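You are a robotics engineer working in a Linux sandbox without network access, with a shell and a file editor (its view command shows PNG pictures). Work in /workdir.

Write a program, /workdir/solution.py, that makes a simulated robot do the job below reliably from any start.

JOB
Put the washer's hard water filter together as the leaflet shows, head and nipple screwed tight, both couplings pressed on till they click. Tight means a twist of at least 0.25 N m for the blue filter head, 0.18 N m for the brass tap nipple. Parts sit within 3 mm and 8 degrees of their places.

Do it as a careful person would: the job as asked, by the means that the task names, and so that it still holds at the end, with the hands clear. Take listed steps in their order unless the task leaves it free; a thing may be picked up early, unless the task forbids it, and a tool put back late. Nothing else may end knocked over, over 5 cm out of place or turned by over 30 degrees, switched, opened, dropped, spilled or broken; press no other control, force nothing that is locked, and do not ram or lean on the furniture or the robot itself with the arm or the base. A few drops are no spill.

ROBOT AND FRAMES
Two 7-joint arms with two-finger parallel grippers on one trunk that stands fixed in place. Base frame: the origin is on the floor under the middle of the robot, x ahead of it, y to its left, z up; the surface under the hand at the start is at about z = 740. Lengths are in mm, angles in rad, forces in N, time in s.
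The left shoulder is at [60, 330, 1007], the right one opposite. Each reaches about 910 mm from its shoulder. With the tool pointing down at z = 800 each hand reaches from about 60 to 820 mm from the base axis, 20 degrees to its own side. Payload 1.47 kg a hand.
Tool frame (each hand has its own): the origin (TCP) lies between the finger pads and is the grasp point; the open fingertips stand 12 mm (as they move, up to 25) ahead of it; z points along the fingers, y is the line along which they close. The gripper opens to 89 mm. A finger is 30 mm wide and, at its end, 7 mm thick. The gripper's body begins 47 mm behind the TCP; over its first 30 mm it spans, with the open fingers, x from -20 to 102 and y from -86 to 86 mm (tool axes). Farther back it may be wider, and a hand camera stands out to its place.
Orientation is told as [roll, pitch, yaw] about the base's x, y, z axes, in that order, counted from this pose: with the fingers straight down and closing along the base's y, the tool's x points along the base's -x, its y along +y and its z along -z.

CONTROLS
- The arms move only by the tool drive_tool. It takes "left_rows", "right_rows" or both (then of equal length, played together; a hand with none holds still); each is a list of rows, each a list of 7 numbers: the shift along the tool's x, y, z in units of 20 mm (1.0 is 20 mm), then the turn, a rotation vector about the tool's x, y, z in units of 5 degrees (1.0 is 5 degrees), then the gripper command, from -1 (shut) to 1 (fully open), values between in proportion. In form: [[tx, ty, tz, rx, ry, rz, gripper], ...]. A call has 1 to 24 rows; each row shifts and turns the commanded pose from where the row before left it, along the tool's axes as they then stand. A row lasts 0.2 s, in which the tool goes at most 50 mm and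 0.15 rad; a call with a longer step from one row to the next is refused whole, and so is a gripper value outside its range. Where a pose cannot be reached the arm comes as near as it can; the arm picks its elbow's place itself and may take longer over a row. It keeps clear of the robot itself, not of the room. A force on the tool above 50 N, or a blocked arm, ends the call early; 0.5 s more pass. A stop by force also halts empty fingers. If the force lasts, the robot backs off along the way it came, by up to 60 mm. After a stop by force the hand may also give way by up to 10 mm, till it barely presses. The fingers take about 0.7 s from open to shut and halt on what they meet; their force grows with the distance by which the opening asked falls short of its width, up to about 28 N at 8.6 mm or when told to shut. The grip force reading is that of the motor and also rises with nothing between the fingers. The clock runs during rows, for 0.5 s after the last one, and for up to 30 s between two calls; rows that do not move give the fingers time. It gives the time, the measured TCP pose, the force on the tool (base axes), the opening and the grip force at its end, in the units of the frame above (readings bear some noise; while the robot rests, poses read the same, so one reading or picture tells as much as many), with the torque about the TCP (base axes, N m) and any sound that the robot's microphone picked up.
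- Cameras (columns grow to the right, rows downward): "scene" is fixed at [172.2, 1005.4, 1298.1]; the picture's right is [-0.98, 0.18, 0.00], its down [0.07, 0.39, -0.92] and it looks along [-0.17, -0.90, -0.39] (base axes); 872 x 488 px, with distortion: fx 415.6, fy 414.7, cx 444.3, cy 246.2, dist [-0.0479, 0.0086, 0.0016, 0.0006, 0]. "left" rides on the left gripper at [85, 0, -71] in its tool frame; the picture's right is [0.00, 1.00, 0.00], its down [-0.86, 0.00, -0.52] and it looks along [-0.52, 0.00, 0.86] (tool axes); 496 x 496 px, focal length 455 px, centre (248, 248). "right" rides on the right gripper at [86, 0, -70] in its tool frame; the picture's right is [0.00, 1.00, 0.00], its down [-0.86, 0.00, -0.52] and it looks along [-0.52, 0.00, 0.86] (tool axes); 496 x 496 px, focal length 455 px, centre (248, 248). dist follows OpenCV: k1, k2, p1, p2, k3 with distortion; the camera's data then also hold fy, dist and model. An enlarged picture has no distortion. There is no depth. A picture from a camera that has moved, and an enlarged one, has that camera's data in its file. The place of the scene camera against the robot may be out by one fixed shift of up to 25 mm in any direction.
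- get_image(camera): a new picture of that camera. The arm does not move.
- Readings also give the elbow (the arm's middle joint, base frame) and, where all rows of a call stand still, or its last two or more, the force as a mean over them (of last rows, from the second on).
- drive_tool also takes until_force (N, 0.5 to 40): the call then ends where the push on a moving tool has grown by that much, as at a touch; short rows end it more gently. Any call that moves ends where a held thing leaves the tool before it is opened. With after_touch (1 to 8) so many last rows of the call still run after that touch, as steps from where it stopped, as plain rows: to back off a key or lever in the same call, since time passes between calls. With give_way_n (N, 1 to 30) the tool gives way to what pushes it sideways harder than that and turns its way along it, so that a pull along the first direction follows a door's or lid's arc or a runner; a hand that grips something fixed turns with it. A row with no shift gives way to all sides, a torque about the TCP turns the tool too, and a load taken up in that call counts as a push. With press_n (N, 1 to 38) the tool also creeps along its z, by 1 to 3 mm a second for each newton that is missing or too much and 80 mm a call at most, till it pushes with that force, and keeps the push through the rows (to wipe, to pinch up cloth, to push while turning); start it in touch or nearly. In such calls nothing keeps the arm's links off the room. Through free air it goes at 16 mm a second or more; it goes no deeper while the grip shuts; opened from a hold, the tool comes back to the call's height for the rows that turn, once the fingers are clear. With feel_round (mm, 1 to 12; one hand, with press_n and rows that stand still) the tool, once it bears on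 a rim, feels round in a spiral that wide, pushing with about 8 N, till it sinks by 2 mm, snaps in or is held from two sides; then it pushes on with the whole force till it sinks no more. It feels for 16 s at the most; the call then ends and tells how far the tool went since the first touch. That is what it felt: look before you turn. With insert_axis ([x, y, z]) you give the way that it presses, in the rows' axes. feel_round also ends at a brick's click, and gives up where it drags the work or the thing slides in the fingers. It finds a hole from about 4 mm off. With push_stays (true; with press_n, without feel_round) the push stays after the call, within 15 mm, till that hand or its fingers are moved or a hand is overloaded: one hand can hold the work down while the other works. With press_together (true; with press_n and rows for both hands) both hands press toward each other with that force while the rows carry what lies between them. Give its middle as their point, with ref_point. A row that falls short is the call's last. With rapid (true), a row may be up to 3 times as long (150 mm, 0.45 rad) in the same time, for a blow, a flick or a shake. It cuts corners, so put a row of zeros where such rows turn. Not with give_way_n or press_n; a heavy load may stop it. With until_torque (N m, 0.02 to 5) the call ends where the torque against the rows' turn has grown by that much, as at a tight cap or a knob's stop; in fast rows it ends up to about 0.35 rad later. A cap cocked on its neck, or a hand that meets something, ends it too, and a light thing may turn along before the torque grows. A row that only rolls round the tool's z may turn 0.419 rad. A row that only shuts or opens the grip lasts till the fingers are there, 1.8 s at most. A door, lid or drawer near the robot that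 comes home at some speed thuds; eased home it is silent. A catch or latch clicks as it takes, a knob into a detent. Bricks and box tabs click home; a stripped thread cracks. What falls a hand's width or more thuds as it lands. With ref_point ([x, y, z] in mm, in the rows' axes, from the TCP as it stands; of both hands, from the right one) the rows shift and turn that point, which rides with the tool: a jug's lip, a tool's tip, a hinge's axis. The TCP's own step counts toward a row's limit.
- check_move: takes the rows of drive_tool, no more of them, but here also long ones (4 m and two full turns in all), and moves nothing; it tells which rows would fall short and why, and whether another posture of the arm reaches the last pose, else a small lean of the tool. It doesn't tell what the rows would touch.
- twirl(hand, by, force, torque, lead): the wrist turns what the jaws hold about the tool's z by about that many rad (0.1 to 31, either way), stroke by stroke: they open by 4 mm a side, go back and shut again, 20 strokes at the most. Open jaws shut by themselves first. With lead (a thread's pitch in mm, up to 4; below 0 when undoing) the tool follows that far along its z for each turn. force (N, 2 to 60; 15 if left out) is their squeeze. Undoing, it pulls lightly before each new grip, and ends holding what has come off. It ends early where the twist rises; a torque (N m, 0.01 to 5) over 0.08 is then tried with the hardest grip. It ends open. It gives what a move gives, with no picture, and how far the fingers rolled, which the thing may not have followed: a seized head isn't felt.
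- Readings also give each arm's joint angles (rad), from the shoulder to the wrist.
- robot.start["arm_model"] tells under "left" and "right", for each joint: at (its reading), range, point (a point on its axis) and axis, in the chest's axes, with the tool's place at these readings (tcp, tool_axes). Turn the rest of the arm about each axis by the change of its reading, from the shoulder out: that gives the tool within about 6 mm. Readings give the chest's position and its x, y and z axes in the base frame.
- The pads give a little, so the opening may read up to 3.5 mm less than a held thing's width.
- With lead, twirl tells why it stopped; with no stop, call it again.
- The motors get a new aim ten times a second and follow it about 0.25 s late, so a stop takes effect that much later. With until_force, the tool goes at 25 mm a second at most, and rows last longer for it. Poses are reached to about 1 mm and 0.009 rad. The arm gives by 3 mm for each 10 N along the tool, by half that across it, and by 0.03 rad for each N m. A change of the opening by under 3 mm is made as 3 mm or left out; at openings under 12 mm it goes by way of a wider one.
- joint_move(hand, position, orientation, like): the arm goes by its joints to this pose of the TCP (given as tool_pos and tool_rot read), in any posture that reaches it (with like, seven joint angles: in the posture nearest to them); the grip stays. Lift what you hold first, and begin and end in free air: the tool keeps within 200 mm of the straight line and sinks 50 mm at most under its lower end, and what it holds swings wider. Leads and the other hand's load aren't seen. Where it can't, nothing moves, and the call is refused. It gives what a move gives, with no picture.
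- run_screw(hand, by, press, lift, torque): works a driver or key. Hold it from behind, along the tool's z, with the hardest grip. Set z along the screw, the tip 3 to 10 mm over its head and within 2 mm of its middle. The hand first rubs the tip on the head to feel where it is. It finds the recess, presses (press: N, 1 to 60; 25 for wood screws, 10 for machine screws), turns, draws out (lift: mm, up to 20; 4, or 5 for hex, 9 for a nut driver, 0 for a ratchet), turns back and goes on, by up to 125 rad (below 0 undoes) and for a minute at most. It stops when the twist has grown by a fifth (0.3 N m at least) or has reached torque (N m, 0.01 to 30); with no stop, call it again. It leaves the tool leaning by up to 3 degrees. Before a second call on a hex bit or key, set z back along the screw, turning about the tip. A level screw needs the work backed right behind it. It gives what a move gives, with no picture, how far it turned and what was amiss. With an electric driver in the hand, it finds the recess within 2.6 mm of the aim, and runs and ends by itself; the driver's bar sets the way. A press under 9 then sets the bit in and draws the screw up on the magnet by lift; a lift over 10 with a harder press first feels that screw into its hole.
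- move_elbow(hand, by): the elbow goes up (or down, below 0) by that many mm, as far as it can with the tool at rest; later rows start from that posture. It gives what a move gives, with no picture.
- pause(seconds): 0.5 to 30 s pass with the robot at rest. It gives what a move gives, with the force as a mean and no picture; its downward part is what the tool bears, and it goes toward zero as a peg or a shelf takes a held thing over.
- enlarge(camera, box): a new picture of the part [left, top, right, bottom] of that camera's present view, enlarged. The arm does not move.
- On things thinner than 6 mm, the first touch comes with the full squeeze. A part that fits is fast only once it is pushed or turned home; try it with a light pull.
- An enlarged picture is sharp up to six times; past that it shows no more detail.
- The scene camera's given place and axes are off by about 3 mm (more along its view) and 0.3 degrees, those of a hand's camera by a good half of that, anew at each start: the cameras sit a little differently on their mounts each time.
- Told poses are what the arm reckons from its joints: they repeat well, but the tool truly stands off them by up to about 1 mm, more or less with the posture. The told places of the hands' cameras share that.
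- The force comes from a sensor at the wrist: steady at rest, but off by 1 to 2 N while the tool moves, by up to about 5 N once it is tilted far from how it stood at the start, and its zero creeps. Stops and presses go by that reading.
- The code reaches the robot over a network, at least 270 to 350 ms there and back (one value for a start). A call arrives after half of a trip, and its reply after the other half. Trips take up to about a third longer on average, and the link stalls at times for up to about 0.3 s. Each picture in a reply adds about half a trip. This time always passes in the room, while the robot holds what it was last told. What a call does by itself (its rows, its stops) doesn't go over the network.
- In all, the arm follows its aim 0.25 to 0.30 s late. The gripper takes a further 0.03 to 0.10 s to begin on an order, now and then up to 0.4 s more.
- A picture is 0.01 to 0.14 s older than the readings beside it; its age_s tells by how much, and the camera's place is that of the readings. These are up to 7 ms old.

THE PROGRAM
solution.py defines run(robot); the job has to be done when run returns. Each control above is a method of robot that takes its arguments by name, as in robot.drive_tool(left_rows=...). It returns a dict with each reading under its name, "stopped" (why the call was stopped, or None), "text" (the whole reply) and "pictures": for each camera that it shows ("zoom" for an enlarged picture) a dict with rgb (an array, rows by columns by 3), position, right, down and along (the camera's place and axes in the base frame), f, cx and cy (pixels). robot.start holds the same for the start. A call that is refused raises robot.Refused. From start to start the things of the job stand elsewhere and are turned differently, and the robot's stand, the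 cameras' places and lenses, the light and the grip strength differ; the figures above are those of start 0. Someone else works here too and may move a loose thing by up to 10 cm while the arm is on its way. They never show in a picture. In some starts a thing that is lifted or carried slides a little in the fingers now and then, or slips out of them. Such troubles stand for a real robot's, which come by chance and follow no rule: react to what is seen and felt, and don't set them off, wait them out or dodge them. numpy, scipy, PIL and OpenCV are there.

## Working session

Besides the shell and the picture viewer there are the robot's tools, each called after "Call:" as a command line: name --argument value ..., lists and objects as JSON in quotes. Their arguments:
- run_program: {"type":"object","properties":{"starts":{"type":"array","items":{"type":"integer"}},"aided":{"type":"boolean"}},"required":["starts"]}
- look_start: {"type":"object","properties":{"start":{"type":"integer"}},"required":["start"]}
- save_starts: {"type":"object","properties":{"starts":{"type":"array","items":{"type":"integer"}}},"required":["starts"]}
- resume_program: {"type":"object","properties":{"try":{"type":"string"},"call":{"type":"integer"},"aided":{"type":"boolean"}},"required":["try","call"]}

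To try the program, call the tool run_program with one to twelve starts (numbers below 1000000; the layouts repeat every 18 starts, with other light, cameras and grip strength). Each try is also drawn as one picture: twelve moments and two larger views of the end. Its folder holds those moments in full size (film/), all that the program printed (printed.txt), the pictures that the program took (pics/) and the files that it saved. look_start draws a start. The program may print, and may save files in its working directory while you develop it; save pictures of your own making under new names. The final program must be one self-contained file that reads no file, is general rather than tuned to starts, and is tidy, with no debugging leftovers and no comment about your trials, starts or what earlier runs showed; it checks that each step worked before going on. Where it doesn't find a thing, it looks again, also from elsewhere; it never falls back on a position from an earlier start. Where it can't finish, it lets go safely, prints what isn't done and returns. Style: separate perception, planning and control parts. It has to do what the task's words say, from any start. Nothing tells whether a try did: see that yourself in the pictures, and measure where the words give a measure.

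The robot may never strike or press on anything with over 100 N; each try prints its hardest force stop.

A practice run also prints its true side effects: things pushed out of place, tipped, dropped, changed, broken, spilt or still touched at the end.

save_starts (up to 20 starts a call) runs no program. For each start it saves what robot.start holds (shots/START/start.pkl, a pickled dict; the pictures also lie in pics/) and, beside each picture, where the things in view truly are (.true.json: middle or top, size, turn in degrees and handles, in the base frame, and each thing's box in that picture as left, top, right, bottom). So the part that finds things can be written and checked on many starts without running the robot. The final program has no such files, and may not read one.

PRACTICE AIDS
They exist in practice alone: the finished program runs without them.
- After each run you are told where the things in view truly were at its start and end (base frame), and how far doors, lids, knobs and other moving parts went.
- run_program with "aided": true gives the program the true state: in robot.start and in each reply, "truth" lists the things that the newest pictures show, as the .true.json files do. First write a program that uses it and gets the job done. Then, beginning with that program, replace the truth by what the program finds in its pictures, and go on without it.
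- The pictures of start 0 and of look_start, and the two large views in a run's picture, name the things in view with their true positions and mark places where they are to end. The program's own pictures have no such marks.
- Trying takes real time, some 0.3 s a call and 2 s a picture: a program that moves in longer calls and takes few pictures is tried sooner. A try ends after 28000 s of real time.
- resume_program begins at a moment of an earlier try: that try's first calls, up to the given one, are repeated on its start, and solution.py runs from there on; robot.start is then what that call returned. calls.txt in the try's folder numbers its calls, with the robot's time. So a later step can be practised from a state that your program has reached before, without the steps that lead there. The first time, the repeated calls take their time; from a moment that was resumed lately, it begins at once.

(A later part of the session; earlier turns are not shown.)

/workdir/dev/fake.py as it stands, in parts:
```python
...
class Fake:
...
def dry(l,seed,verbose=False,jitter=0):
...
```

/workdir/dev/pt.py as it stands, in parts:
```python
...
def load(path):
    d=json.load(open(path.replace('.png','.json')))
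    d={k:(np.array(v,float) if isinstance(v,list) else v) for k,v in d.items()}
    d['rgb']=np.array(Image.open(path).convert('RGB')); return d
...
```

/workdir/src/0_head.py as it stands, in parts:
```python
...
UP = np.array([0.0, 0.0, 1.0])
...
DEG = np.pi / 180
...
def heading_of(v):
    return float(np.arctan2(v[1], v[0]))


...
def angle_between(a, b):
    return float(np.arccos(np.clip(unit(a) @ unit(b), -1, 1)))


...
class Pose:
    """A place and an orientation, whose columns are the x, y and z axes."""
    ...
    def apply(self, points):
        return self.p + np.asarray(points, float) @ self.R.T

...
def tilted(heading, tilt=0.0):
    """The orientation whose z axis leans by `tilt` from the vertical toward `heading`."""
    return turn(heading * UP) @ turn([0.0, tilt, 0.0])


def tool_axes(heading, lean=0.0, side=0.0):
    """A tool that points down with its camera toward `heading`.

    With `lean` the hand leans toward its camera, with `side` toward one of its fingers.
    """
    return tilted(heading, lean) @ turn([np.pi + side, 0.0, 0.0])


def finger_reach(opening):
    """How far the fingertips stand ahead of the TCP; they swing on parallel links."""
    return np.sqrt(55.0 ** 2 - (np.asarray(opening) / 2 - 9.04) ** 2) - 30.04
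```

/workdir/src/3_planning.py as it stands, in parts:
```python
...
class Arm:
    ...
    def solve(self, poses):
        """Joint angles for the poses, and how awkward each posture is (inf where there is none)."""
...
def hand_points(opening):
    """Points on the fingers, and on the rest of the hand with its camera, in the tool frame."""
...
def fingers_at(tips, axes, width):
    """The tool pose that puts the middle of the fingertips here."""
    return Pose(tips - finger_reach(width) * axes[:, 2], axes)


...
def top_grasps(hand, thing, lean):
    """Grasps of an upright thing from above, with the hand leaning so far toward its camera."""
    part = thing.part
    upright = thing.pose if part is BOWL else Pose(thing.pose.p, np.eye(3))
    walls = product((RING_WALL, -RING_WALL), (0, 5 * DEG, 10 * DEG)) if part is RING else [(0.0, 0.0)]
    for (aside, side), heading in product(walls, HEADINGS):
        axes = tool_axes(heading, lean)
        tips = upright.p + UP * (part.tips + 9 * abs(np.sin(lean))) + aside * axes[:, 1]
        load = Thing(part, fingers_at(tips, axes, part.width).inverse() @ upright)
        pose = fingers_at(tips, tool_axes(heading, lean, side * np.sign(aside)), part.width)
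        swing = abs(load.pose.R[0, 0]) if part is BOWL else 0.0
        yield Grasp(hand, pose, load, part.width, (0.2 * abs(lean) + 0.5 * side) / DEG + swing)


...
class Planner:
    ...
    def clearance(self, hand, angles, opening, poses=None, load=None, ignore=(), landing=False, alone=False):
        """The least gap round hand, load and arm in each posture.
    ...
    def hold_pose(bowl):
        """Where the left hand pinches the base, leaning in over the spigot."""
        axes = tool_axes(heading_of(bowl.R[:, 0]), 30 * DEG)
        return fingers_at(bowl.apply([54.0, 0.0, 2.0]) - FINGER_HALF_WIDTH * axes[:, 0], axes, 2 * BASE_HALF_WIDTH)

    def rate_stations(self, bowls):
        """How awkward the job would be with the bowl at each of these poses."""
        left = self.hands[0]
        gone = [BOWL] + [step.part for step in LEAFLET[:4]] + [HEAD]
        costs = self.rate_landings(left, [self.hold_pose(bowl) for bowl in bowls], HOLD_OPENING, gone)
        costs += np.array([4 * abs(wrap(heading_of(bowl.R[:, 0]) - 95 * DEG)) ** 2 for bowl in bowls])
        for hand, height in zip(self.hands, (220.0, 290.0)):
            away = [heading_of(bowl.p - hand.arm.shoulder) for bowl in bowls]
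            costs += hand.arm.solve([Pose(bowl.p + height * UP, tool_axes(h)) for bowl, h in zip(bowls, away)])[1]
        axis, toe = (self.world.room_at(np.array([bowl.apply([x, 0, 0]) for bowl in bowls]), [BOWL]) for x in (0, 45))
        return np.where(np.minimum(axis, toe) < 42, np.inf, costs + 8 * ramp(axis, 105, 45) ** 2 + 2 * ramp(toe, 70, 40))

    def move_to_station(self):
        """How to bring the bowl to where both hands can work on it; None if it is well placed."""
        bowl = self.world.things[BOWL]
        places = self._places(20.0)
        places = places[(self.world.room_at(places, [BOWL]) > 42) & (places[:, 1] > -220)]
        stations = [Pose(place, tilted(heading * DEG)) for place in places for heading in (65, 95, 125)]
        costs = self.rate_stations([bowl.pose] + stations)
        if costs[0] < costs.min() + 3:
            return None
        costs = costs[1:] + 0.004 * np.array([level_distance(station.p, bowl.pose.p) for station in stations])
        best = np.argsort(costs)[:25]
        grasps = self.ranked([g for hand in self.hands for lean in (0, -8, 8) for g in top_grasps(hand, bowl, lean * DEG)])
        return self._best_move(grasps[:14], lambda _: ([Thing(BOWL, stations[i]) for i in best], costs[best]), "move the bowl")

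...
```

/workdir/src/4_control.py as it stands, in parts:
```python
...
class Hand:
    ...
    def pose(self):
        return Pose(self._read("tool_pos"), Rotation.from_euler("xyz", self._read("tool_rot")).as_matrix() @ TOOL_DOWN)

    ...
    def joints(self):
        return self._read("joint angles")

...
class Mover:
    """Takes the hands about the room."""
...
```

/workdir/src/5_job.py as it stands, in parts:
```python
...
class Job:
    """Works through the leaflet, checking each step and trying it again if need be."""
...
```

```bash
cd /workdir && cat src/2_perception.py
```

```text
# =====================================================================================
# Perception
# =====================================================================================

WOOD_COLOUR = np.array([180.0, 160.0, 131.0])
EDGE_BINS = 8
GOOD_MATCH, FAIR_MATCH, POOR_MATCH = 0.5, 0.35, 0.2


def ramp(value, zero, one):
    return np.clip((value - zero) / (one - zero), 0, 1)


def band(value, low, high, soft):
    return ramp(value, low - soft, low) * ramp(value, high + soft, high)


def paint_maps(rgb):
    """How much each pixel looks like each paint, in a picture balanced on the table's wood."""
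    hue, chroma, light = cv2.split(cv2.cvtColor(rgb / np.float32(WOOD_COLOUR[0]), cv2.COLOR_RGB2HSV))
    hue = (hue + 60) % 360 - 60
    neutral = ramp(chroma, 0.21, 0.13)
    bright = ramp(light, 1.15, 1.3) * ramp(chroma, 0.25, 0.35)
    vivid = np.maximum(ramp(chroma, 0.38, 0.52), bright)
    maps = {
        BLUE: band(hue, 190, 225, 20) * ramp(chroma, 0.08, 0.22),
        GREEN: band(hue, 100, 160, 25) * ramp(chroma, 0.08, 0.2),
        RED: band(hue, -15, 9, 8) * ramp(chroma, 0.25, 0.42),
        ORANGE: band(hue, 20, 40, 8) * vivid + 0.8 * band(hue, 48, 52, 8) * bright,
        BRASS: band(hue, 35, 56, 7) * vivid,
        YELLOW: band(hue, 45, 62, 6) * vivid * ramp(light, 0.45, 0.75),
        WHITE: neutral * ramp(light, 0.7, 1.15),
        STEEL: np.maximum(neutral, ramp(chroma, 0.4, 0.3) * ramp(light, 0.7, 0.45) * 0.7),
        GREY: ramp(chroma, 0.24, 0.14) * band(light, 0.3, 0.8, 0.3),
        BLACK: ramp(light, 0.7, 0.4) * ramp(chroma, 0.42, 0.28),
        WOOD: band(hue, 28, 48, 8) * band(chroma, 0.23, 0.36, 0.07) * band(light, 0.45, 1.4, 0.15),
    }
    return np.clip([maps[paint] for paint in range(len(PAINTS))], 0, 1).astype(np.float32)


def finger_boxes(opening):
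    """The corners of boxes round the fingers and their links, in the tool frame."""
    tip, inner = finger_reach(opening), opening / 2
    spans = [((-16, 16), (inner - 0.3, inner + 8), (tip + 1, tip - 12)),
             ((-16, 16), (inner - 0.3, inner + 15), (tip - 10, tip - 38)),
             ((-12, 12), (inner + 3, inner + 45), (tip - 30, -60))]
    return [np.array(list(product(*span))) * [1, side, 1] for span in spans for side in (1, -1)]


def camera_pose(picture):
    axes = np.column_stack([picture["right"], picture["down"], picture["along"]])
    return Pose(np.array(picture["position"], float), Rotation.from_matrix(axes).as_matrix())


class Lens:
    """What has been learnt about one hand's camera: its colour cast and how it truly sits."""

    MOUNT_SPREAD = np.array([1.5, 1.5, 2.2, 0.003, 0.003, 0.003])

    def __init__(self, picture, tool):
        self.mount = tool.inverse() @ camera_pose(picture)
        self.focal, self.size = picture["f"], picture["rgb"].shape[0]
        self.centre = np.array([picture["cx"], picture["cy"]])
        self.cast = None
        self.error = np.zeros(6)
        self.calibrated = False

    @staticmethod
    def corrected(camera, error):
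        return camera @ Pose(error[:3], turn(error[3:]))

    def box_round(self, tool, point, radius):
        """The part of the camera's view that shows a ball round this point."""
        seen = (tool @ self.mount).inverse().apply(point)
        half = np.clip(self.focal * radius / seen[2], self.size / 12, self.size / 2)
        x, y = np.clip(self.centre + self.focal * seen[:2] / seen[2], half, self.size - half)
        return [float(v) for v in (x - half, y - half, x + half, y + half)]

    def learn_cast(self, picture):
        """Take the colour cast from a picture whose middle shows mostly table."""
        middle = slice(self.size // 4, 3 * self.size // 4)
        cast = WOOD_COLOUR / np.median(picture["rgb"][middle, middle, :3], axis=(0, 1))
        self.cast = cast / cast[1]

    def calibrate(self, sightings):
        """Find the mounting error that makes views of one point agree; return what is left, in mm."""
        rays = [view.camera.inverse().apply(point) for view, point in sightings]
        height = sightings[0][1][2]

        def misfits(unknowns):
            cameras = [self.corrected(view.told, unknowns[:6]) for view, _ in sightings]
            return np.concatenate([(camera.p + camera.R @ ray * (height - camera.p[2]) / (camera.R @ ray)[2])[:2]
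                                   - unknowns[6:] for camera, ray in zip(cameras, rays)])

        best = least_squares(lambda x: np.concatenate([misfits(x) / 0.15, x[:6] / self.MOUNT_SPREAD]),
                             np.concatenate([np.zeros(6), sightings[0][1][:2]]), x_scale="jac").x
        left_over = float(np.abs(misfits(best)).max())
        if left_over < 0.6:
            self.error, self.calibrated = best[:6], True
        return left_over


class View:
    """One picture of a hand's camera, made ready for matching shapes near `focus`."""

    MARGIN = 90

    def __init__(self, picture, lens, opening, focus):
        self.told = camera_pose(picture)
        self.tool = self.told @ lens.mount.inverse()
        self.camera = lens.corrected(self.told, lens.error)
        self.eye = self.camera.p
        self.focal, self.centre = picture["f"], np.array([picture["cx"], picture["cy"]]) - 0.5
        self.scale = self.focal / np.linalg.norm(focus - self.eye)
        rgb = np.asarray(picture["rgb"], np.float32)[..., :3]
        self.clear = np.ones(rgb.shape[:2], np.uint8)
        for box in finger_boxes(opening):
            self.cover(self.tool.apply(box), 0.0 if lens.calibrated else 2.5)
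        self.rgb = self._balanced(rgb * lens.cast.astype(np.float32))
        self.shrink = min(1.0, 1.6 / self.scale)

    def _balanced(self, rgb):
        sample = rgb[::4, ::4]
        hue, chroma, light = cv2.split(cv2.cvtColor(sample, cv2.COLOR_RGB2HSV))
        wood = (self.clear[::4, ::4] > 0) & (hue > 25) & (hue < 50) & (chroma > 0.2) & (chroma < 0.4) & (light > 40)
        return rgb * np.float32(WOOD_COLOUR[0] / (np.percentile(light[wood], 60) if wood.mean() > 0.05 else 130))

    def project(self, points):
        seen = (points - self.eye) @ self.camera.R
        return self.centre + self.focal * seen[..., :2] / np.maximum(seen[..., 2:], 1.0)

    def on_level(self, pixels, z):
        flat = (np.asarray(pixels, float) - self.centre) / self.focal
        rays = np.concatenate([flat, np.ones(flat.shape[:-1] + (1,))], -1) @ self.camera.R.T
        return self.eye + rays * (z - self.eye[2]) / np.minimum(rays[..., 2:], -0.05)

    def cover(self, points, margin=0.0):
        """Leave out the region in which these points lie."""
        points = np.concatenate([points + margin * side * axis for axis in self.camera.R.T[:2] for side in (1, -1)])
        cv2.fillConvexPoly(self.clear, cv2.convexHull(np.round(self.project(points)).astype(np.int32)), 0)

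    def shows(self, points):
        pixels = np.round(self.project(points)).astype(int)
        inside = ((pixels >= 2) & (pixels < len(self.clear) - 2)).all(-1)
        pixels = pixels * inside[..., None]
        return inside & (self.clear[pixels[..., 1], pixels[..., 0]] > 0)

    def _shrunk(self, image):
        return cv2.resize(image, None, fx=self.shrink, fy=self.shrink, interpolation=cv2.INTER_AREA)

    def small(self, points):
        """Where points fall in the reduced maps."""
        return (self.project(points) + 0.5) * self.shrink - 0.5

    @cached_property
    def tone(self):
        return cv2.GaussianBlur(np.sqrt(self.rgb), (0, 0), 1.0)

    @cached_property
    def paints(self):
        return paint_maps(cv2.GaussianBlur(self._shrunk(self.rgb), (0, 0), 0.6))

    @cached_property
    def darkness(self):
        return ramp(self._shrunk(self.rgb)[..., 1], 150, 60)

    @cached_property
    def clear_small(self):
        return self._shrunk(self.clear.astype(np.float32)) > 0.9

    @cached_property
    def evidence(self):
        """Maps of paints and of edges in each direction, framed by a margin that tells nothing."""
        tone = cv2.GaussianBlur(np.sqrt(self._shrunk(self.rgb)), (0, 0), 0.7)
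        gx, gy = (cv2.Sobel(tone, cv2.CV_32F, *order) / 8 for order in ((1, 0), (0, 1)))
        slopes = [np.linalg.norm(gx * np.cos(a) + gy * np.sin(a), axis=2) for a in np.arange(EDGE_BINS) * np.pi / EDGE_BINS]
        whole = np.sqrt((gx ** 2 + gy ** 2).sum(2))
        edges = [cv2.GaussianBlur((slope ** 2 / (whole ** 2 + 0.12)) ** 2, (0, 0), 0.6) for slope in slopes]
        maps = np.where(self.clear_small, np.concatenate([self.paints, edges]), 0.25).astype(np.float32)
        return np.pad(maps, ((0, 0), (self.MARGIN,) * 2, (self.MARGIN,) * 2), constant_values=0.25)

    def edge_normals(self, features):
        pixels = self.project(features.edges)
        return pixels, unit(self.project(features.edges + 0.1 * features.tangents) - pixels)[:, ::-1] * [1, -1]

    def nearest_edges(self, pixels, normals, reach):
        """Distance along each normal to the clearest edge within reach, and its contrast."""
        steps = np.arange(-np.ceil(reach) - 1.5, np.ceil(reach) + 1.6, 0.5)
        line = (pixels[:, None] + normals[:, None] * steps[:, None]).astype(np.float32)
        tones = cv2.remap(self.tone, line[..., 0], line[..., 1], cv2.INTER_LINEAR, borderMode=cv2.BORDER_REPLICATE)
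        contrast, steps = np.linalg.norm(tones[:, 4:] - tones[:, :-4], axis=2), steps[2:-2]
        left, middle, right = contrast[:, :-2], contrast[:, 1:-1], contrast[:, 2:]
        peaks = middle * ((middle >= left) & (middle > right))
        row, best = np.arange(len(pixels)), np.argmax(peaks * np.exp(-(steps[1:-1] / reach) ** 2), 1)
        left, middle, right = left[row, best], middle[row, best], right[row, best]
        offset = np.clip(0.25 * (right - left) / np.maximum(2 * middle - left - right, 1e-6), -0.25, 0.25)
        return steps[1:-1][best] + offset, peaks[row, best]


def match_shifts(view, thing, shifts):
    """How well the thing, moved by each of the shifts, explains the picture (0 to 1)."""
    features = thing.part.shape.features(thing.pose, view.eye)
    if not len(features.faces) or not len(features.edges):
        return np.zeros(len(shifts))
    maps = view.evidence
    size = maps.shape[1]
    moves = np.round(view.small(thing.middle + shifts) - view.small(thing.middle)).astype(int)

    def mean_at(points, layers):
        pixels = np.round(view.small(points)).astype(int) + view.MARGIN
        places = np.clip(pixels + moves[:, None], 0, size - 1)
        return maps.ravel()[(layers * size + places[..., 1]) * size + places[..., 0]].mean(1)

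    normals = view.edge_normals(features)[1]
    directions = np.round(np.arctan2(normals[:, 1], normals[:, 0]) * EDGE_BINS / np.pi).astype(int) % EDGE_BINS
    thin = slice(None, None, 1 + len(normals) // 150)
    outline = mean_at(features.edges[thin], len(PAINTS) + directions[thin])
    paint = mean_at(features.faces, features.paints)
    apart = 1 - mean_at(features.fringe, thing.part.key_paint) if len(features.fringe) else 1.0
    return np.sqrt(outline * paint * apart)


def best_match(view, guesses, reach, step=1.5, axes=np.eye(3)[:2]):
    """The best of the guesses, each tried at all shifts along the axes within reach."""
    offsets = np.arange(-round(reach / step), round(reach / step) + 1) * step
    shifts = np.array(list(product(offsets, repeat=len(axes)))) @ axes
    best = replace(guesses[0], match=0.0)
    for guess in guesses:
        scores = match_shifts(view, guess, shifts)
        if scores.max() > best.match:
            best = Thing(guess.part, guess.pose.shifted(shifts[scores.argmax()]), float(scores.max()))
    return best


def refine(view, thing, freedom, axes=np.eye(3)):
    """Fit the thing's edges to the picture.

    `freedom` gives the expected error of three shifts along `axes` and three turns about them.
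    """
    change = np.zeros(6)
    middle, pose = thing.middle, thing.pose
    for reach in (2.5, 1.8, 1.2, 0.8, 0.6, 0.5):
        features = thing.part.shape.features(pose, view.eye).kept(view.shows)
        if len(features.edges) < 20:
            return replace(thing, match=0.0)
        pixels, normals = view.edge_normals(features)
        distances, contrast = view.nearest_edges(pixels, normals, max(1.5, reach * view.scale))
        motions = list(axes.T) + [np.cross(axis, features.edges - middle) for axis in axes.T]
        slopes = np.column_stack([np.sum((view.project(features.edges + 1e-3 * m) - pixels) * normals, 1) * 1e3
                                  for m in motions])
        spread, step = max(0.7, 0.25 * reach * view.scale), np.zeros(6)
        prior = 1 / np.maximum(freedom, 1e-5) ** 2
        for _ in range(4):
            weights = 0.1 * np.minimum(contrast / 0.8, 1) ** 2 / (spread ** 2 + (distances - slopes @ step) ** 2)
            step = np.linalg.solve(slopes.T * weights @ slopes + np.diag(prior),
                                   slopes.T @ (weights * distances) - prior * change)
        change += step
        rotation = turn(axes @ change[3:])
        pose = Pose(middle + axes @ change[:3] + rotation @ (thing.pose.p - middle), rotation @ thing.pose.R)
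    fitted = Thing(thing.part, pose)
    return replace(fitted, match=float(match_shifts(view, fitted, np.zeros((1, 3)))[0]))


def resting(part, place, heading, tilt, floor=TABLE):
    """The part at rest on a level floor, with its middle over this place."""
    axes = tilted(heading, tilt)
    if part is BOWL:
        return Thing(part, Pose(at_height(place, floor), axes))
    origin = place - axes[:, 2] * part.shape.height / 2
    return Thing(part, Pose(at_height(origin, floor + part.shape.depth_below(axes[:, 2])), axes))


def ways_to_rest(part, view, spot):
    """All the ways in which the part could rest so as to show its key paint at this pixel."""
    headings = np.arange(0, 360, 15) * DEG
    if part is BOWL:
        centre = view.on_level(spot, TABLE + BASE_HEIGHT)
        return [resting(part, centre - 25 * level(h), h, 0.0) for h in headings]
    floors = (TABLE + REST_HEIGHT, TABLE) if part is RING else (TABLE,)
    ways = [(0.0, tilt, floor) for tilt in ((0.0,) if part.reversible else (0.0, np.pi)) for floor in floors]
    ways += [(h, tilt, TABLE) for tilt in part.lies_at for h in (headings[:12] if part.reversible else headings)]
    guesses = []
    for way in ways:
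        guess = resting(part, np.zeros(3), *way)
        guesses.append(resting(part, view.on_level(spot, guess.middle[2]), *way))
    return guesses


def settle(view, thing):
    """Refine a thing that rests on the table, or on something level."""
    if thing.part is BOWL:
        return refine(view, thing, np.array([5, 5, 0, 0, 0, 0.2]))
    if abs(thing.pose.z[2]) > 0.99:
        return refine(view, thing, np.array([5, 5, 0, 0, 0, 0]))
    return refine(view, thing, np.array([5, 5, 0.3, 0, 0.05, 0.2]), tilted(heading_of(thing.pose.z)))


def likely_spots(view, part, allowed, count):
    """Pixels round which the part's key paint stands out from the table."""
    size = view.scale * view.shrink * (38 if part is BOWL else part.shape.radius)
    paint = view.darkness if part is RING else view.paints[part.key_paint]
    inside, around = (cv2.GaussianBlur(paint * view.clear_small, (0, 0), k * size) for k in (0.55, 1.6))
    response = inside - 0.8 * around
    on_wood = cv2.GaussianBlur(view.paints[WOOD], (0, 0), size + 12 * view.scale * view.shrink) > 0.25
    rows, columns = np.nonzero((response == ndimage.maximum_filter(response, int(size) | 1)) & (response > 0.025) & on_wood)
    spots = (np.column_stack([columns, rows]) + 0.5) / view.shrink - 0.5
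    spots = spots[np.argsort(-response[rows, columns])]
    return [spot for spot in spots if allowed(view.on_level(spot, TABLE + 10))][:count]


def likelihood(thing):
    """A thing's match, less a little where it would have had to be turned over."""
    return thing.match * (0.9 if thing.tilt > 150 * DEG else 1.0)


def detect_at(view, part, spot, reach=14.0):
    """The best way in which the part could rest about this pixel."""
    rough = [best_match(view, [guess], reach, reach / 7) for guess in ways_to_rest(part, view, spot)]
    rough = sorted(rough, key=likelihood, reverse=True)[:3]
    return max([settle(view, best_match(view, [thing], reach / 7, 0.7)) for thing in rough
                if thing.match >= 0.6 * rough[0].match], key=likelihood)


def detect(view, part, allowed, count=3):
    """Places where the picture seems to show the part, the likeliest first."""
    found = [detect_at(view, part, spot, 30.0 if part is BOWL else 14.0)
             for spot in likely_spots(view, part, allowed, count)]
    return sorted(found, key=likelihood, reverse=True)


def identify(view, guess):
    """Which part an enlarged view shows where this one was guessed."""
    spot = view.project(guess.middle)
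    rivals = [recheck(view, guess)]
    if guess.part is not BOWL:
        rivals += [detect_at(view, step.part, spot) for step in LEAFLET if step.part is not guess.part]
    return max(rivals, key=likelihood)


def recheck(view, thing):
    """The thing as this picture shows it, if it is still about where it was."""
    if thing.part is BOWL:
        turned = [Thing(BOWL, thing.pose.rolled(angle * DEG)) for angle in (0, -6, 6)]
        return settle(view, best_match(view, turned, 9.0, 1.0))
    as_before = settle(view, best_match(view, [thing], 9.0, 1.0))
    afresh = detect_at(view, thing.part, view.project(thing.middle))
    return afresh if likelihood(afresh) > likelihood(as_before) + 0.02 else as_before


def fit_landmark(view, landmark):
    """Where an upright part of the filter is, at its known height."""
    return refine(view, best_match(view, [landmark], 5.0, 0.7), np.array([3.0, 3.0, 0, 0, 0, 0]))


def fit_in_hand(view, load):
    """Where a held part sits between the fingers; it may have slid or swung along their pads."""
    pads = view.tool.R
    expected = Thing(load.part, view.tool @ load.pose)
    freedom = np.array([1.0, 0.25, 0.5, 0.004, 0.02, 0.0])
    if load.part is RING:
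        freedom = np.array([1.0, 0.8, 0.5, 0.02, 0.02, 0.0])
    kept = refine(view, expected, freedom, pads)
    swung = [turned_about(expected, pads[:, 1] * angle * DEG) for angle in (0, -10, 10, -20, 20)]
    slid = refine(view, best_match(view, swung, 10.0, 1.0, pads.T[::2]), freedom * [4, 1, 8, 1, 5, 0], pads)
    best = slid if slid.match > kept.match + 0.03 else kept
    return Thing(load.part, view.tool.inverse() @ best.pose, best.match)


def turned_about(thing, rotation_vector):
    rotation = turn(rotation_vector)
    return Thing(thing.part, Pose(thing.middle + rotation @ (thing.pose.p - thing.middle), rotation @ thing.pose.R))


def fit_height(view, thing, low, high):
    """The part, kept on its upright axis, at the height between these that suits the picture best."""
    middle = Thing(thing.part, Pose(at_height(thing.pose.p, TABLE + (low + high) / 2), thing.pose.R))
    guesses = [replace(middle, pose=middle.pose.shifted(UP * z)) for z in np.arange(low - high, high - low + 1, 8.0) / 2]
    return refine(view, best_match(view, guesses, 2.0, 0.5, UP[None]), np.array([0.3, 0.3, 2.0, 0.01, 0.01, 0.0]))


class Room:
    """The table as the pictures show it: its near edge, the wall at its right and what stands on it."""

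    CELL = 5.0
    XS, YS = np.arange(150, 1000, CELL), np.arange(-750, 460, CELL)
    LEAFLET_LEAN = 33 * DEG

    def __init__(self):
        self.cells = np.stack(np.broadcast_arrays(self.XS[:, None], self.YS, TABLE), -1)
        self.colours = []
        self.near, self.wall, self.doubt = 250.0, -490.0, 90.0
        self.back = np.full(len(self.YS), 2000.0)
        self.clutter = []

    def add(self, view):
        pixels = view.project(self.cells).astype(np.float32)
        colour = cv2.remap(cv2.blur(view.rgb, (3, 3)), pixels[..., 0], pixels[..., 1], cv2.INTER_LINEAR)
        self.colours.append(np.where(view.shows(self.cells)[..., None], colour, np.nan))

    @staticmethod
    def _rise(places, layers, within):
        """Where, along the first axis of the layers, the values rise most."""
        steps = np.ma.masked_invalid(np.concatenate([layer[3:] - layer[:-3] for layer in layers], 1))
        rises = np.ma.median(steps, axis=1).filled(0.0) * (steps.count(1) > 20)
        middles = (places[3:] + places[:-3]) / 2
        return float(middles[np.argmax(np.convolve(rises, np.ones(3), "same") * within(middles))])

    def measure(self, things):
        """Work out the bounds; every thing that was found lies inside them."""
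        places = np.array([thing.middle[:2] for thing in things])
        self.doubt = 5.0
        light = [np.log(colour[:, self.YS > -450, 0] + 5) for colour in self.colours]
        self.near = self._rise(self.XS, light, lambda x: x < places[:, 0].min() - 15)
        warmth = [np.log((colour[..., 1] + 5) / (colour[..., 2] + 5))[self.XS > self.near + 20].T for colour in self.colours]
        self.wall = self._rise(self.YS, warmth, lambda y: y < places[:, 1].min() - 15)
        wood = np.max([paint_maps(np.nan_to_num(colour))[WOOD] for colour in self.colours], 0)
        seen = np.any([np.isfinite(colour[..., 0]) for colour in self.colours], 0)
        apart = np.linalg.norm(self.cells[:, :, None, :2] - places, axis=-1).min(-1)
        other = (wood < 0.35) & seen & (apart > 45) & (self.XS[:, None] > self.near + 25) & (self.YS > self.wall + 30)
        large = other & ndimage.binary_opening(ndimage.binary_closing(other, np.ones((3, 3))) | ~seen, np.ones((14, 14)))
        large = ndimage.binary_opening(large, np.ones((3, 14)))
        self.back = ndimage.minimum_filter1d(np.where(large, self.XS[:, None], 2000.0).min(0), 13)
        small = ndimage.binary_opening(other & (apart > 110) & (self.XS[:, None] < self.back - 20), np.ones((3, 3)))
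        self.clutter = [(*self.cells[box].mean((0, 1))[:2], self.CELL * np.hypot(*small[box].shape) / 2, TABLE + 40)
                        for box in ndimage.find_objects(ndimage.label(small)[0])]

    def behind(self, points):
        return np.interp(points[..., 1], self.YS, self.back)

    def clearance(self, points):
        """Distance to the wall, or to the leaflet that leans back from its foot."""
        leaflet = ((self.behind(points) - points[..., 0]) * np.cos(self.LEAFLET_LEAN)
                   + (points[..., 2] - TABLE) * np.sin(self.LEAFLET_LEAN))
        return np.minimum(points[..., 1] - self.wall, leaflet)

    def holds(self, point):
        """Whether a part may lie here."""
        return self.inset(point) > -self.doubt and point[0] < 830 and point[1] < 400

    def inset(self, points):
        """How far inside the table's bounds the points lie."""
        return np.minimum.reduce([points[..., 0] - self.near, points[..., 1] - self.wall, self.behind(points) - points[..., 0]])
```

```bash
cd /workdir && cat > /tmp/g.py <<'EOF'
import sys; sys.argv=['x']
exec(open('/workdir/dev/fake.py').read().split("if __name__")[0])
rob=Fake(3); job=Job(rob); L,R=job.planner.hands
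for u in (65,95,125):
  for lean in (30,40,45):
    bowl=Pose(np.array([500,-50,740.]),tilted(u*DEG))
    axes=tool_axes(u*DEG,lean*DEG)
    hp=fingers_at(bowl.apply([54.0,0,2.0])-15*axes[:,0],axes,58)
    q,c=L.arm.solve([hp])
    lp=hp.apply(np.vstack(hand_points(58)))
    out=[]
    for h in range(0,360,30):
        rp=Pose(bowl.p+UP*(100+4+finger_reach(55)),tool_axes(h*DEG))
        P=rp.apply(np.vstack(hand_points(66)))
        d,i=cKDTree(lp).query(P); j=d.argmin()
        out.append(f"{h}:{d.min():.0f}")
        if u==95 and lean==30: print(h,d.min().round(),np.vstack(hand_points(66))[j],np.vstack(hand_points(58))[i[j]])
    print(u,lean,c,' '.join(out))
EOF
python3 /tmp/g.py
```

```text
65 30 [0.] 0:4 30:7 60:7 90:7 120:4 150:5 180:4 210:7 240:27 270:15 300:4 330:5
65 40 [0.] 0:16 30:26 60:33 90:33 120:19 150:17 180:16 210:26 240:47 270:33 300:19 330:17
65 45 [0.] 0:26 30:36 60:39 90:39 120:28 150:25 180:26 210:36 240:58 270:43 300:28 330:25
0 5.0 [-15. -47. -18.] [-57.  -8. -99.]
30 4.0 [ 15. -47. -18.] [-57.  -8. -99.]
60 7.0 [ 15. -46.  -5.] [-57. -25. -80.]
90 7.0 [111.   0. -84.] [ -38.   10. -180.]
120 7.0 [ 99.  14. -64.] [ -38.  -30. -157.]
150 4.0 [ 12.  55. -15.] [-57.  25. -99.]
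180 5.0 [ 15.  47. -18.] [-57.  -8. -99.]
210 4.0 [-15.  47. -18.] [-57.  -8. -99.]
240 7.0 [-15.  46.  -5.] [-57. -25. -80.]
270 27.0 [-15.  33.   8.] [-57. -25. -80.]
300 15.0 [-15. -46.  -5.] [-57.  25. -80.]
330 4.0 [-12. -55. -15.] [-57.  25. -99.]
95 30 [3.] 0:5 30:4 60:7 90:7 120:7 150:4 180:5 210:4 240:7 270:27 300:15 330:4
95 40 [2.] 0:17 30:16 60:26 90:33 120:33 150:19 180:17 210:16 240:26 270:47 300:33 330:19
95 45 [1.] 0:25 30:26 60:36 90:39 120:39 150:28 180:25 210:26 240:36 270:58 300:43 330:28
125 30 [inf] 0:4 30:5 60:4 90:7 120:7 150:7 180:4 210:5 240:4 270:7 300:27 330:15
125 40 [inf] 0:19 30:17 60:16 90:26 120:33 150:33 180:19 210:17 240:16 270:26 300:47 330:33
125 45 [6.] 0:28 30:25 60:26 90:36 120:39 150:39 180:28 210:25 240:26 270:36 300:58 330:43
```

```bash
cd /workdir && python3 - <<'EOF'
import re
p='src/3_planning.py'; s=open(p).read()
s=s.replace("axes = tool_axes(heading_of(bowl.R[:, 0]), 30 * DEG)\n        return fingers_at(bowl.apply([54.0, 0.0, 2.0])","axes = tool_axes(heading_of(bowl.R[:, 0]), 37 * DEG)\n        return fingers_at(bowl.apply([55.0, 0.0, 2.0])")
s=s.replace("for heading in (65, 95, 125)]","for heading in (55, 75, 95)]")
s=s.replace("- 95 * DEG)) ** 2 for bowl","- 80 * DEG)) ** 2 for bowl")
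s=s.replace("(0.2 * abs(lean) + 0.5 * side) / DEG + swing","(0.45 * abs(lean) + 0.5 * side) / DEG + swing")
open(p,'w').write(s)
EOF
python3 dev/fake.py "range(18)" 2>&1 | cut -c1-330
```

```text
0 OK  6s jm68 st[520.  60.]75 bowl:r0/0 stee:l0/0 whit:r0/4 gree:l6/6 oran:r0/1 seal:l0/0 head:r0/0 scre:r0/1 tap:r35/3 tap:r0/2 yell:r30/1 yell:r0/3 grey:l55/6 grey:l12/11 
1 OK  5s jm68 st[440. -40.]75 bowl:l0/0 stee:r0/0 whit:r0/1 gree:r6/5 oran:r0/0 seal:l0/0 head:l0/1 scre:l0/0 tap:l0/0 tap:l30/1 tap:l0/1 yell:r30/2 yell:r0/2 grey:r55/4 grey:r12/11 
2 FAIL 6s jm67 st[440. 120.]75 bowl:r0/0 stee:r0/1 whit:r0/1 gree:r0/1 oran:l0/0 seal:l0/0 head:r0/0 scre:l0/0 tap:l45/3 tap:l0/0 yell:r35/1 yell:r0/2 grey:r50/3 grey:l12/13 grey:l12/13 
   Trying again: no clear way for the left hand. | Trying again: no clear way for the left hand. | Giving up: too many tries. | Not fitted: grey coupling. | 
3 OK  5s jm68 st[ 460. -180.]55 bowl:l0/0 stee:r0/3 whit:r0/0 gree:r0/0 oran:l0/2 seal:l0/0 head:l0/1 scre:r6/6 tap:r30/2 tap:r0/0 yell:r30/8 yell:r0/0 grey:r60/7 grey:r12/11 
4 FAIL 6s jm70 st[540.  60.]75 bowl:r0/0 stee:r0/0 whit:r0/2 gree:r0/0 oran:r0/2 seal:r0/0 head:r0/3 scre:r0/0 tap:r10/3 tap:r30/1 tap:r0/0 yell:l0/1 yell:l30/1 yell:l0/0 grey:r50/3 grey:r12/16 grey:r12/16 
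   Trying again: no clear way for the right hand. | Trying again: no clear way for the right hand. | Giving up: too many tries. | Not fitted: grey coupling. | 
5 FAIL 6s jm67 st[540.  60.]75 bowl:r0/1 stee:l0/0 whit:l0/2 gree:l0/1 oran:l0/0 seal:r10/8 head:r0/0 scre:r0/4 tap:r30/1 tap:r0/0 yell:r10/0 yell:r30/1 yell:r0/0 grey:r55/10 grey:r12/16 grey:r12/16 
   Trying again: no clear way for the right hand. | Trying again: no clear way for the right hand. | Giving up: too many tries. | Not fitted: grey coupling. | 
6 OK  6s jm79 st[480.  60.]75 bowl:r0/0 stee:l0/1 whit:r0/0 gree:l0/1 oran:l0/0 seal:l0/3 head:r0/0 scre:l0/0 tap:r30/1 tap:r0/1 yell:r0/0 yell:r30/1 yell:r0/0 grey:l30/4 grey:l12/12 grey:l12/12 
   Trying again: no clear way for the left hand. | The filter is put together. | 
7 OK  5s jm71 st[ 520. -120.]75 bowl:r0/0 stee:l0/1 whit:l0/0 gree:r0/2 oran:r0/0 seal:l0/4 head:r0/0 scre:l0/1 tap:r20/4 tap:r30/1 tap:r0/0 yell:r30/1 yell:r0/0 grey:r50/10 grey:r12/11 
8 FAIL 5s jm62 st[ 500. -120.]75 bowl:l0/0 stee:l0/0 whit:r0/0 gree:r0/2 oran:r0/0 seal:l0/0 head:r0/0 scre:r0/2 tap:r10/4 tap:r30/1 tap:r0/0 yell:r10/1 yell:r30/1 yell:r0/0 grey:l30/4 grey:l30/4 
   Trying again: no clear way for the left hand. | Trying again: no clear way for the left hand. | Giving up: too many tries. | Not fitted: grey coupling. | 
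9 FAIL 7s jm72 st[380. 180.]75 bowl:r0/1 stee:r0/2 whit:l0/1 gree:r0/3 oran:l0/0 seal:l0/0 head:r0/0 scre:r0/1 scre:r0/1 tap:r25/1 tap:l0/1 yell:l30/3 yell:l0/0 grey:r50/3 grey:l12/13 grey:l12/13 
   Trying again: no clear way for the left hand. | Trying again: no clear way for the left hand. | Trying again: no clear way for the left hand. | Giving up: too many tries. | Not fitted: grey coupling. | 
10 FAIL 5s jm61 st[560.  80.]75 bowl:l0/0 stee:r0/1 whit:l0/0 gree:l0/2 oran:l0/1 seal:r0/0 head:r0/0 scre:r0/3 scre:r0/3 tap:r35/1 tap:r0/3 yell:r30/2 yell:r0/1 
   Trying again: no clear way for the left hand. | Trying again: no way to shift the grey coupling. | Trying again: no way to shift the grey coupling. | Giving up: too many tries. | Not fitted: grey coupling. | 
11 OK  6s jm72 st[440.  40.]75 bowl:l0/0 stee:l0/0 whit:r0/1 gree:l0/1 oran:l0/0 seal:l0/0 head:r0/2 scre:r12/7 tap:r35/1 tap:r0/3 yell:r30/1 yell:r30/1 yell:l0/0 grey:r35/1 grey:r12/11 
   Trying again: no clear way for the left hand. | The filter is put together. | 
12 FAIL 6s jm71 st[440. 140.]75 bowl:r0/0 stee:l0/0 whit:r0/0 gree:l0/1 oran:r0/1 seal:l0/0 head:r0/3 scre:r6/5 tap:r30/1 tap:r0/1 yell:r30/2 yell:r0/1 grey:r50/3 grey:l12/12 grey:l12/12 
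   Trying again: no clear way for the left hand. | Trying again: no clear way for the left hand. | Giving up: too many tries. | Not fitted: grey coupling. | 
13 FAIL 4s jm55 st[ 460. -160.]75 bowl:r0/0 stee:l0/0 whit:r0/0 gree:r0/3 oran:l0/0 seal:l0/0 head:l0/1 scre:r0/1 tap:r30/1 tap:r0/1 
   Trying again: no way to shift the yellow coupling. | Trying again: no way to shift the yellow coupling. | Giving up: too many tries. | Not fitted: yellow coupling, grey coupling. | 
14 FAIL 5s jm55 st[460.  80.]75 bowl:l0/0 stee:l0/2 whit:l0/2 gree:l0/1 oran:l0/0 seal:l0/0 head:r0/1 scre:r0/1 scre:r0/1 tap:l30/1 tap:l0/0 yell:r40/6 yell:r40/6 
   Trying again: no clear way for the left hand. | Trying again: no clear way for the left hand. | Trying again: no clear way for the left hand. | Giving up: too many tries. | Not fitted: yellow coupling, grey coupling. | 
15 FAIL 6s jm63 st[520.  40.]75 bowl:r0/0 stee:l0/1 whit:l0/1 gree:l0/0 oran:r0/1 seal:r0/0 head:l0/1 scre:r6/7 tap:r35/1 tap:r0/2 yell:r40/5 yell:r0/2 grey:r60/6 grey:r12/13 grey:r12/13 
   Trying again: no clear way for the right hand. | Trying again: no clear way for the right hand. | Giving up: too many tries. | Not fitted: grey coupling. | 
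16 FAIL 5s jm55 st[360. 180.]75 bowl:r0/1 stee:l0/0 whit:r0/1 gree:l0/2 oran:l0/0 seal:r0/0 head:l0/1 scre:l6/5 tap:r55/5 tap:l0/0 yell:r30/1 yell:r30/1 
   Trying again: no clear way for the left hand. | Trying again: no clear way for the left hand. | Giving up: too many tries. | Not fitted: yellow coupling, grey coupling. | 
17 OK  5s jm70 st[460. -40.]75 bowl:l0/0 stee:l0/0 whit:r0/0 gree:r0/0 oran:r0/1 seal:l0/0 head:r12/7 scre:r0/1 tap:l25/2 tap:l0/1 yell:r30/9 yell:r0/2 grey:r10/1 grey:r50/3 grey:r12/11 
```

```bash
cd /workdir && cat > /tmp/g.py <<'EOF'
import sys,traceback
exec(open('/workdir/dev/fake.py').read().split("if __name__")[0])
go=Mover._go
def _go(s,hand,goal):
    try: return go(s,hand,goal)
    except Trouble:
        P=s.planner; q,c=hand.arm.solve([goal]); ign=[hand.load.part] if hand.load else ()
        g0=P.clearance(hand,hand.joints[None],hand.opening,load=hand.load,ignore=ign); g1=P.clearance(hand,q,hand.opening,load=hand.load,ignore=ign)
        st=[f.name for f in traceback.extract_stack()][-5:-1]
        print('  NOWAY',st,hand.side,hand.pose.p,'h%.0f l%.0f'%(heading_of(hand.pose.R[:,0])/DEG,angle_between(-hand.pose.z,UP)/DEG),'->',goal.p,'h%.0f l%.0f'%(heading_of(goal.R[:,0])/DEG,angle_between(-goal.z,UP)/DEG),c,g0,g1,np.round(hand.joints,1).tolist(),np.round(q[0],1).tolist(),file=sys.stderr)
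        raise
Mover._go=_go
Job.TRIES=1
for l in eval(sys.argv[1]): 
    import io,contextlib
    with contextlib.redirect_stdout(io.StringIO()): dry(l,0)
EOF
python3 /tmp/g.py "[2,4,6,8,9,10,11,14,16]" 2>&1 | uniq | cut -c1-300
```

```text
  NOWAY ['fit', 'seat', '_line_up', 'travel'] left [508. -83. 813.] h15 l12 -> [456. 179. 875.] h75 l12 [0.] [28.] [15.] [0.7, 0.7, 0.0, 1.4, 0.2, 1.1, 0.9] [0.3, -0.0, 0.0, 2.4, 0.3, 0.8, 1.4]
  NOWAY ['fit', 'seat', '_line_up', 'travel'] left [505. -60. 813.] h-0 l12 -> [456. 179. 875.] h75 l12 [0.] [28.] [15.] [0.7, 0.7, 0.0, 1.5, 0.1, 1.1, 0.6] [0.3, -0.0, 0.0, 2.4, 0.3, 0.8, 1.4]
  NOWAY ['fit', 'seat', '_line_up', 'travel'] right [ 608. -225.  813.] h-0 l12 -> [554. 119. 875.] h90 l12 [3.] [28.] [12.] [0.2, 0.6, 0.0, 1.6, 0.0, 1.1, 0.2] [0.8, 1.0, 0.0, 0.7, -0.1, 1.5, -0.8]
  NOWAY ['fit', 'seat', '_line_up', 'travel'] right [ 605. -240.  813.] h-0 l12 -> [554. 119. 875.] h90 l12 [3.] [28.] [12.] [0.2, 0.6, 0.0, 1.6, 0.0, 1.1, 0.1] [0.8, 1.0, 0.0, 0.7, -0.1, 1.5, -0.8]
  NOWAY ['fit', 'seat', '_line_up', 'travel'] left [ 538. -118.  813.] h60 l12 -> [496. 119. 875.] h75 l12 [0.] [28.] [15.] [0.7, 0.8, 0.0, 1.4, 0.3, 1.0, 1.6] [0.4, 0.2, 0.0, 2.2, 0.3, 0.8, 1.5]
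  NOWAY ['move', 'take', 'take', 'travel'] left [ 280.  365. 1080.] h-80 l0 -> [ 466. -278.  836.] h157 l30 [2.] [259.] [57.] [-0.2, -0.9, 0.0, 2.4, -0.0, 1.6, -1.6] [1.0, 0.8, 0.0, 1.4, -0.6, 0.6, -2.1]
  NOWAY ['take', 'take', 'travel', 'park'] left [406. 277. 828.] h75 l37 -> [ 280.  365. 1080.] h-80 l0 [0.] [54.] [54.] [-0.2, 0.1, 0.0, 2.5, 0.7, 1.0, 0.7] [-0.2, -0.9, 0.0, 2.4, -0.0, 1.6, -1.6]
  NOWAY ['fit', 'seat', '_line_up', 'travel'] left [ 524. -180.  813.] h75 l12 -> [396. 239. 875.] h75 l12 [0.] [28.] [15.] [0.8, 0.9, 0.0, 1.3, 0.2, 0.9, 2.0] [0.2, -0.3, 0.0, 2.6, 0.3, 0.8, 1.3]
  NOWAY ['fit', 'seat', '_line_up', 'travel'] left [465. -20. 813.] h-0 l12 -> [396. 239. 875.] h75 l12 [0.] [28.] [15.] [0.7, 0.5, 0.0, 1.8, 0.2, 1.0, 0.6] [0.2, -0.3, 0.0, 2.6, 0.3, 0.8, 1.3]
  NOWAY ['take', 'take', 'travel', 'park'] left [586. 177. 828.] h75 l37 -> [ 280.  365. 1080.] h-80 l0 [0.] [54.] [248.] [0.1, 0.5, 0.0, 1.8, 0.7, 1.1, 0.9] [-0.2, -0.9, 0.0, 2.4, -0.0, 1.6, -1.6]
  NOWAY ['take', 'take', 'travel', 'park'] left [466. 137. 828.] h75 l37 -> [ 280.  365. 1080.] h-80 l0 [0.] [60.] [217.] [0.2, 0.2, 0.0, 2.3, 0.9, 0.9, 0.9] [-0.2, -0.9, 0.0, 2.4, 0.0, 1.6, -1.6]
  NOWAY ['take', 'take', 'travel', 'park'] left [486. 177. 828.] h75 l37 -> [ 280.  365. 1080.] h-80 l0 [0.] [54.] [195.] [0.1, 0.3, 0.0, 2.2, 0.8, 1.0, 0.8] [-0.2, -0.9, 0.0, 2.4, -0.0, 1.6, -1.6]
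  NOWAY ['take', 'take', 'travel', 'park'] left [486. 177. 828.] h75 l37 -> [ 280.  365. 1080.] h-80 l0 [0.] [59.] [200.] [0.1, 0.3, 0.0, 2.2, 0.8, 1.0, 0.8] [-0.2, -0.9, 0.0, 2.4, -0.0, 1.6, -1.6]
  NOWAY ['take', 'take', 'travel', 'park'] left [495. 209. 872.] h75 l37 -> [ 280.  365. 1080.] h-80 l0 [0.] [64.] [200.] [-0.0, 0.2, 0.0, 2.2, 0.7, 1.1, 0.9] [-0.2, -0.9, 0.0, 2.4, -0.0, 1.6, -1.6]
  NOWAY ['take', 'take', 'travel', 'park'] left [386. 277. 828.] h75 l37 -> [ 280.  365. 1080.] h-80 l0 [0.] [47.] [27.] [-0.2, 0.0, 0.0, 2.5, 0.7, 1.0, 0.6] [-0.2, -0.9, 0.0, 2.4, 0.0, 1.6, -1.6]
  NOWAY ['take', 'take', 'travel', 'park'] left [395. 309. 872.] h75 l37 -> [ 280.  365. 1080.] h-80 l0 [0.] [64.] [27.] [-0.3, -0.1, 0.0, 2.4, 0.6, 1.2, 0.7] [-0.2, -0.9, 0.0, 2.4, 0.0, 1.6, -1.6]
```

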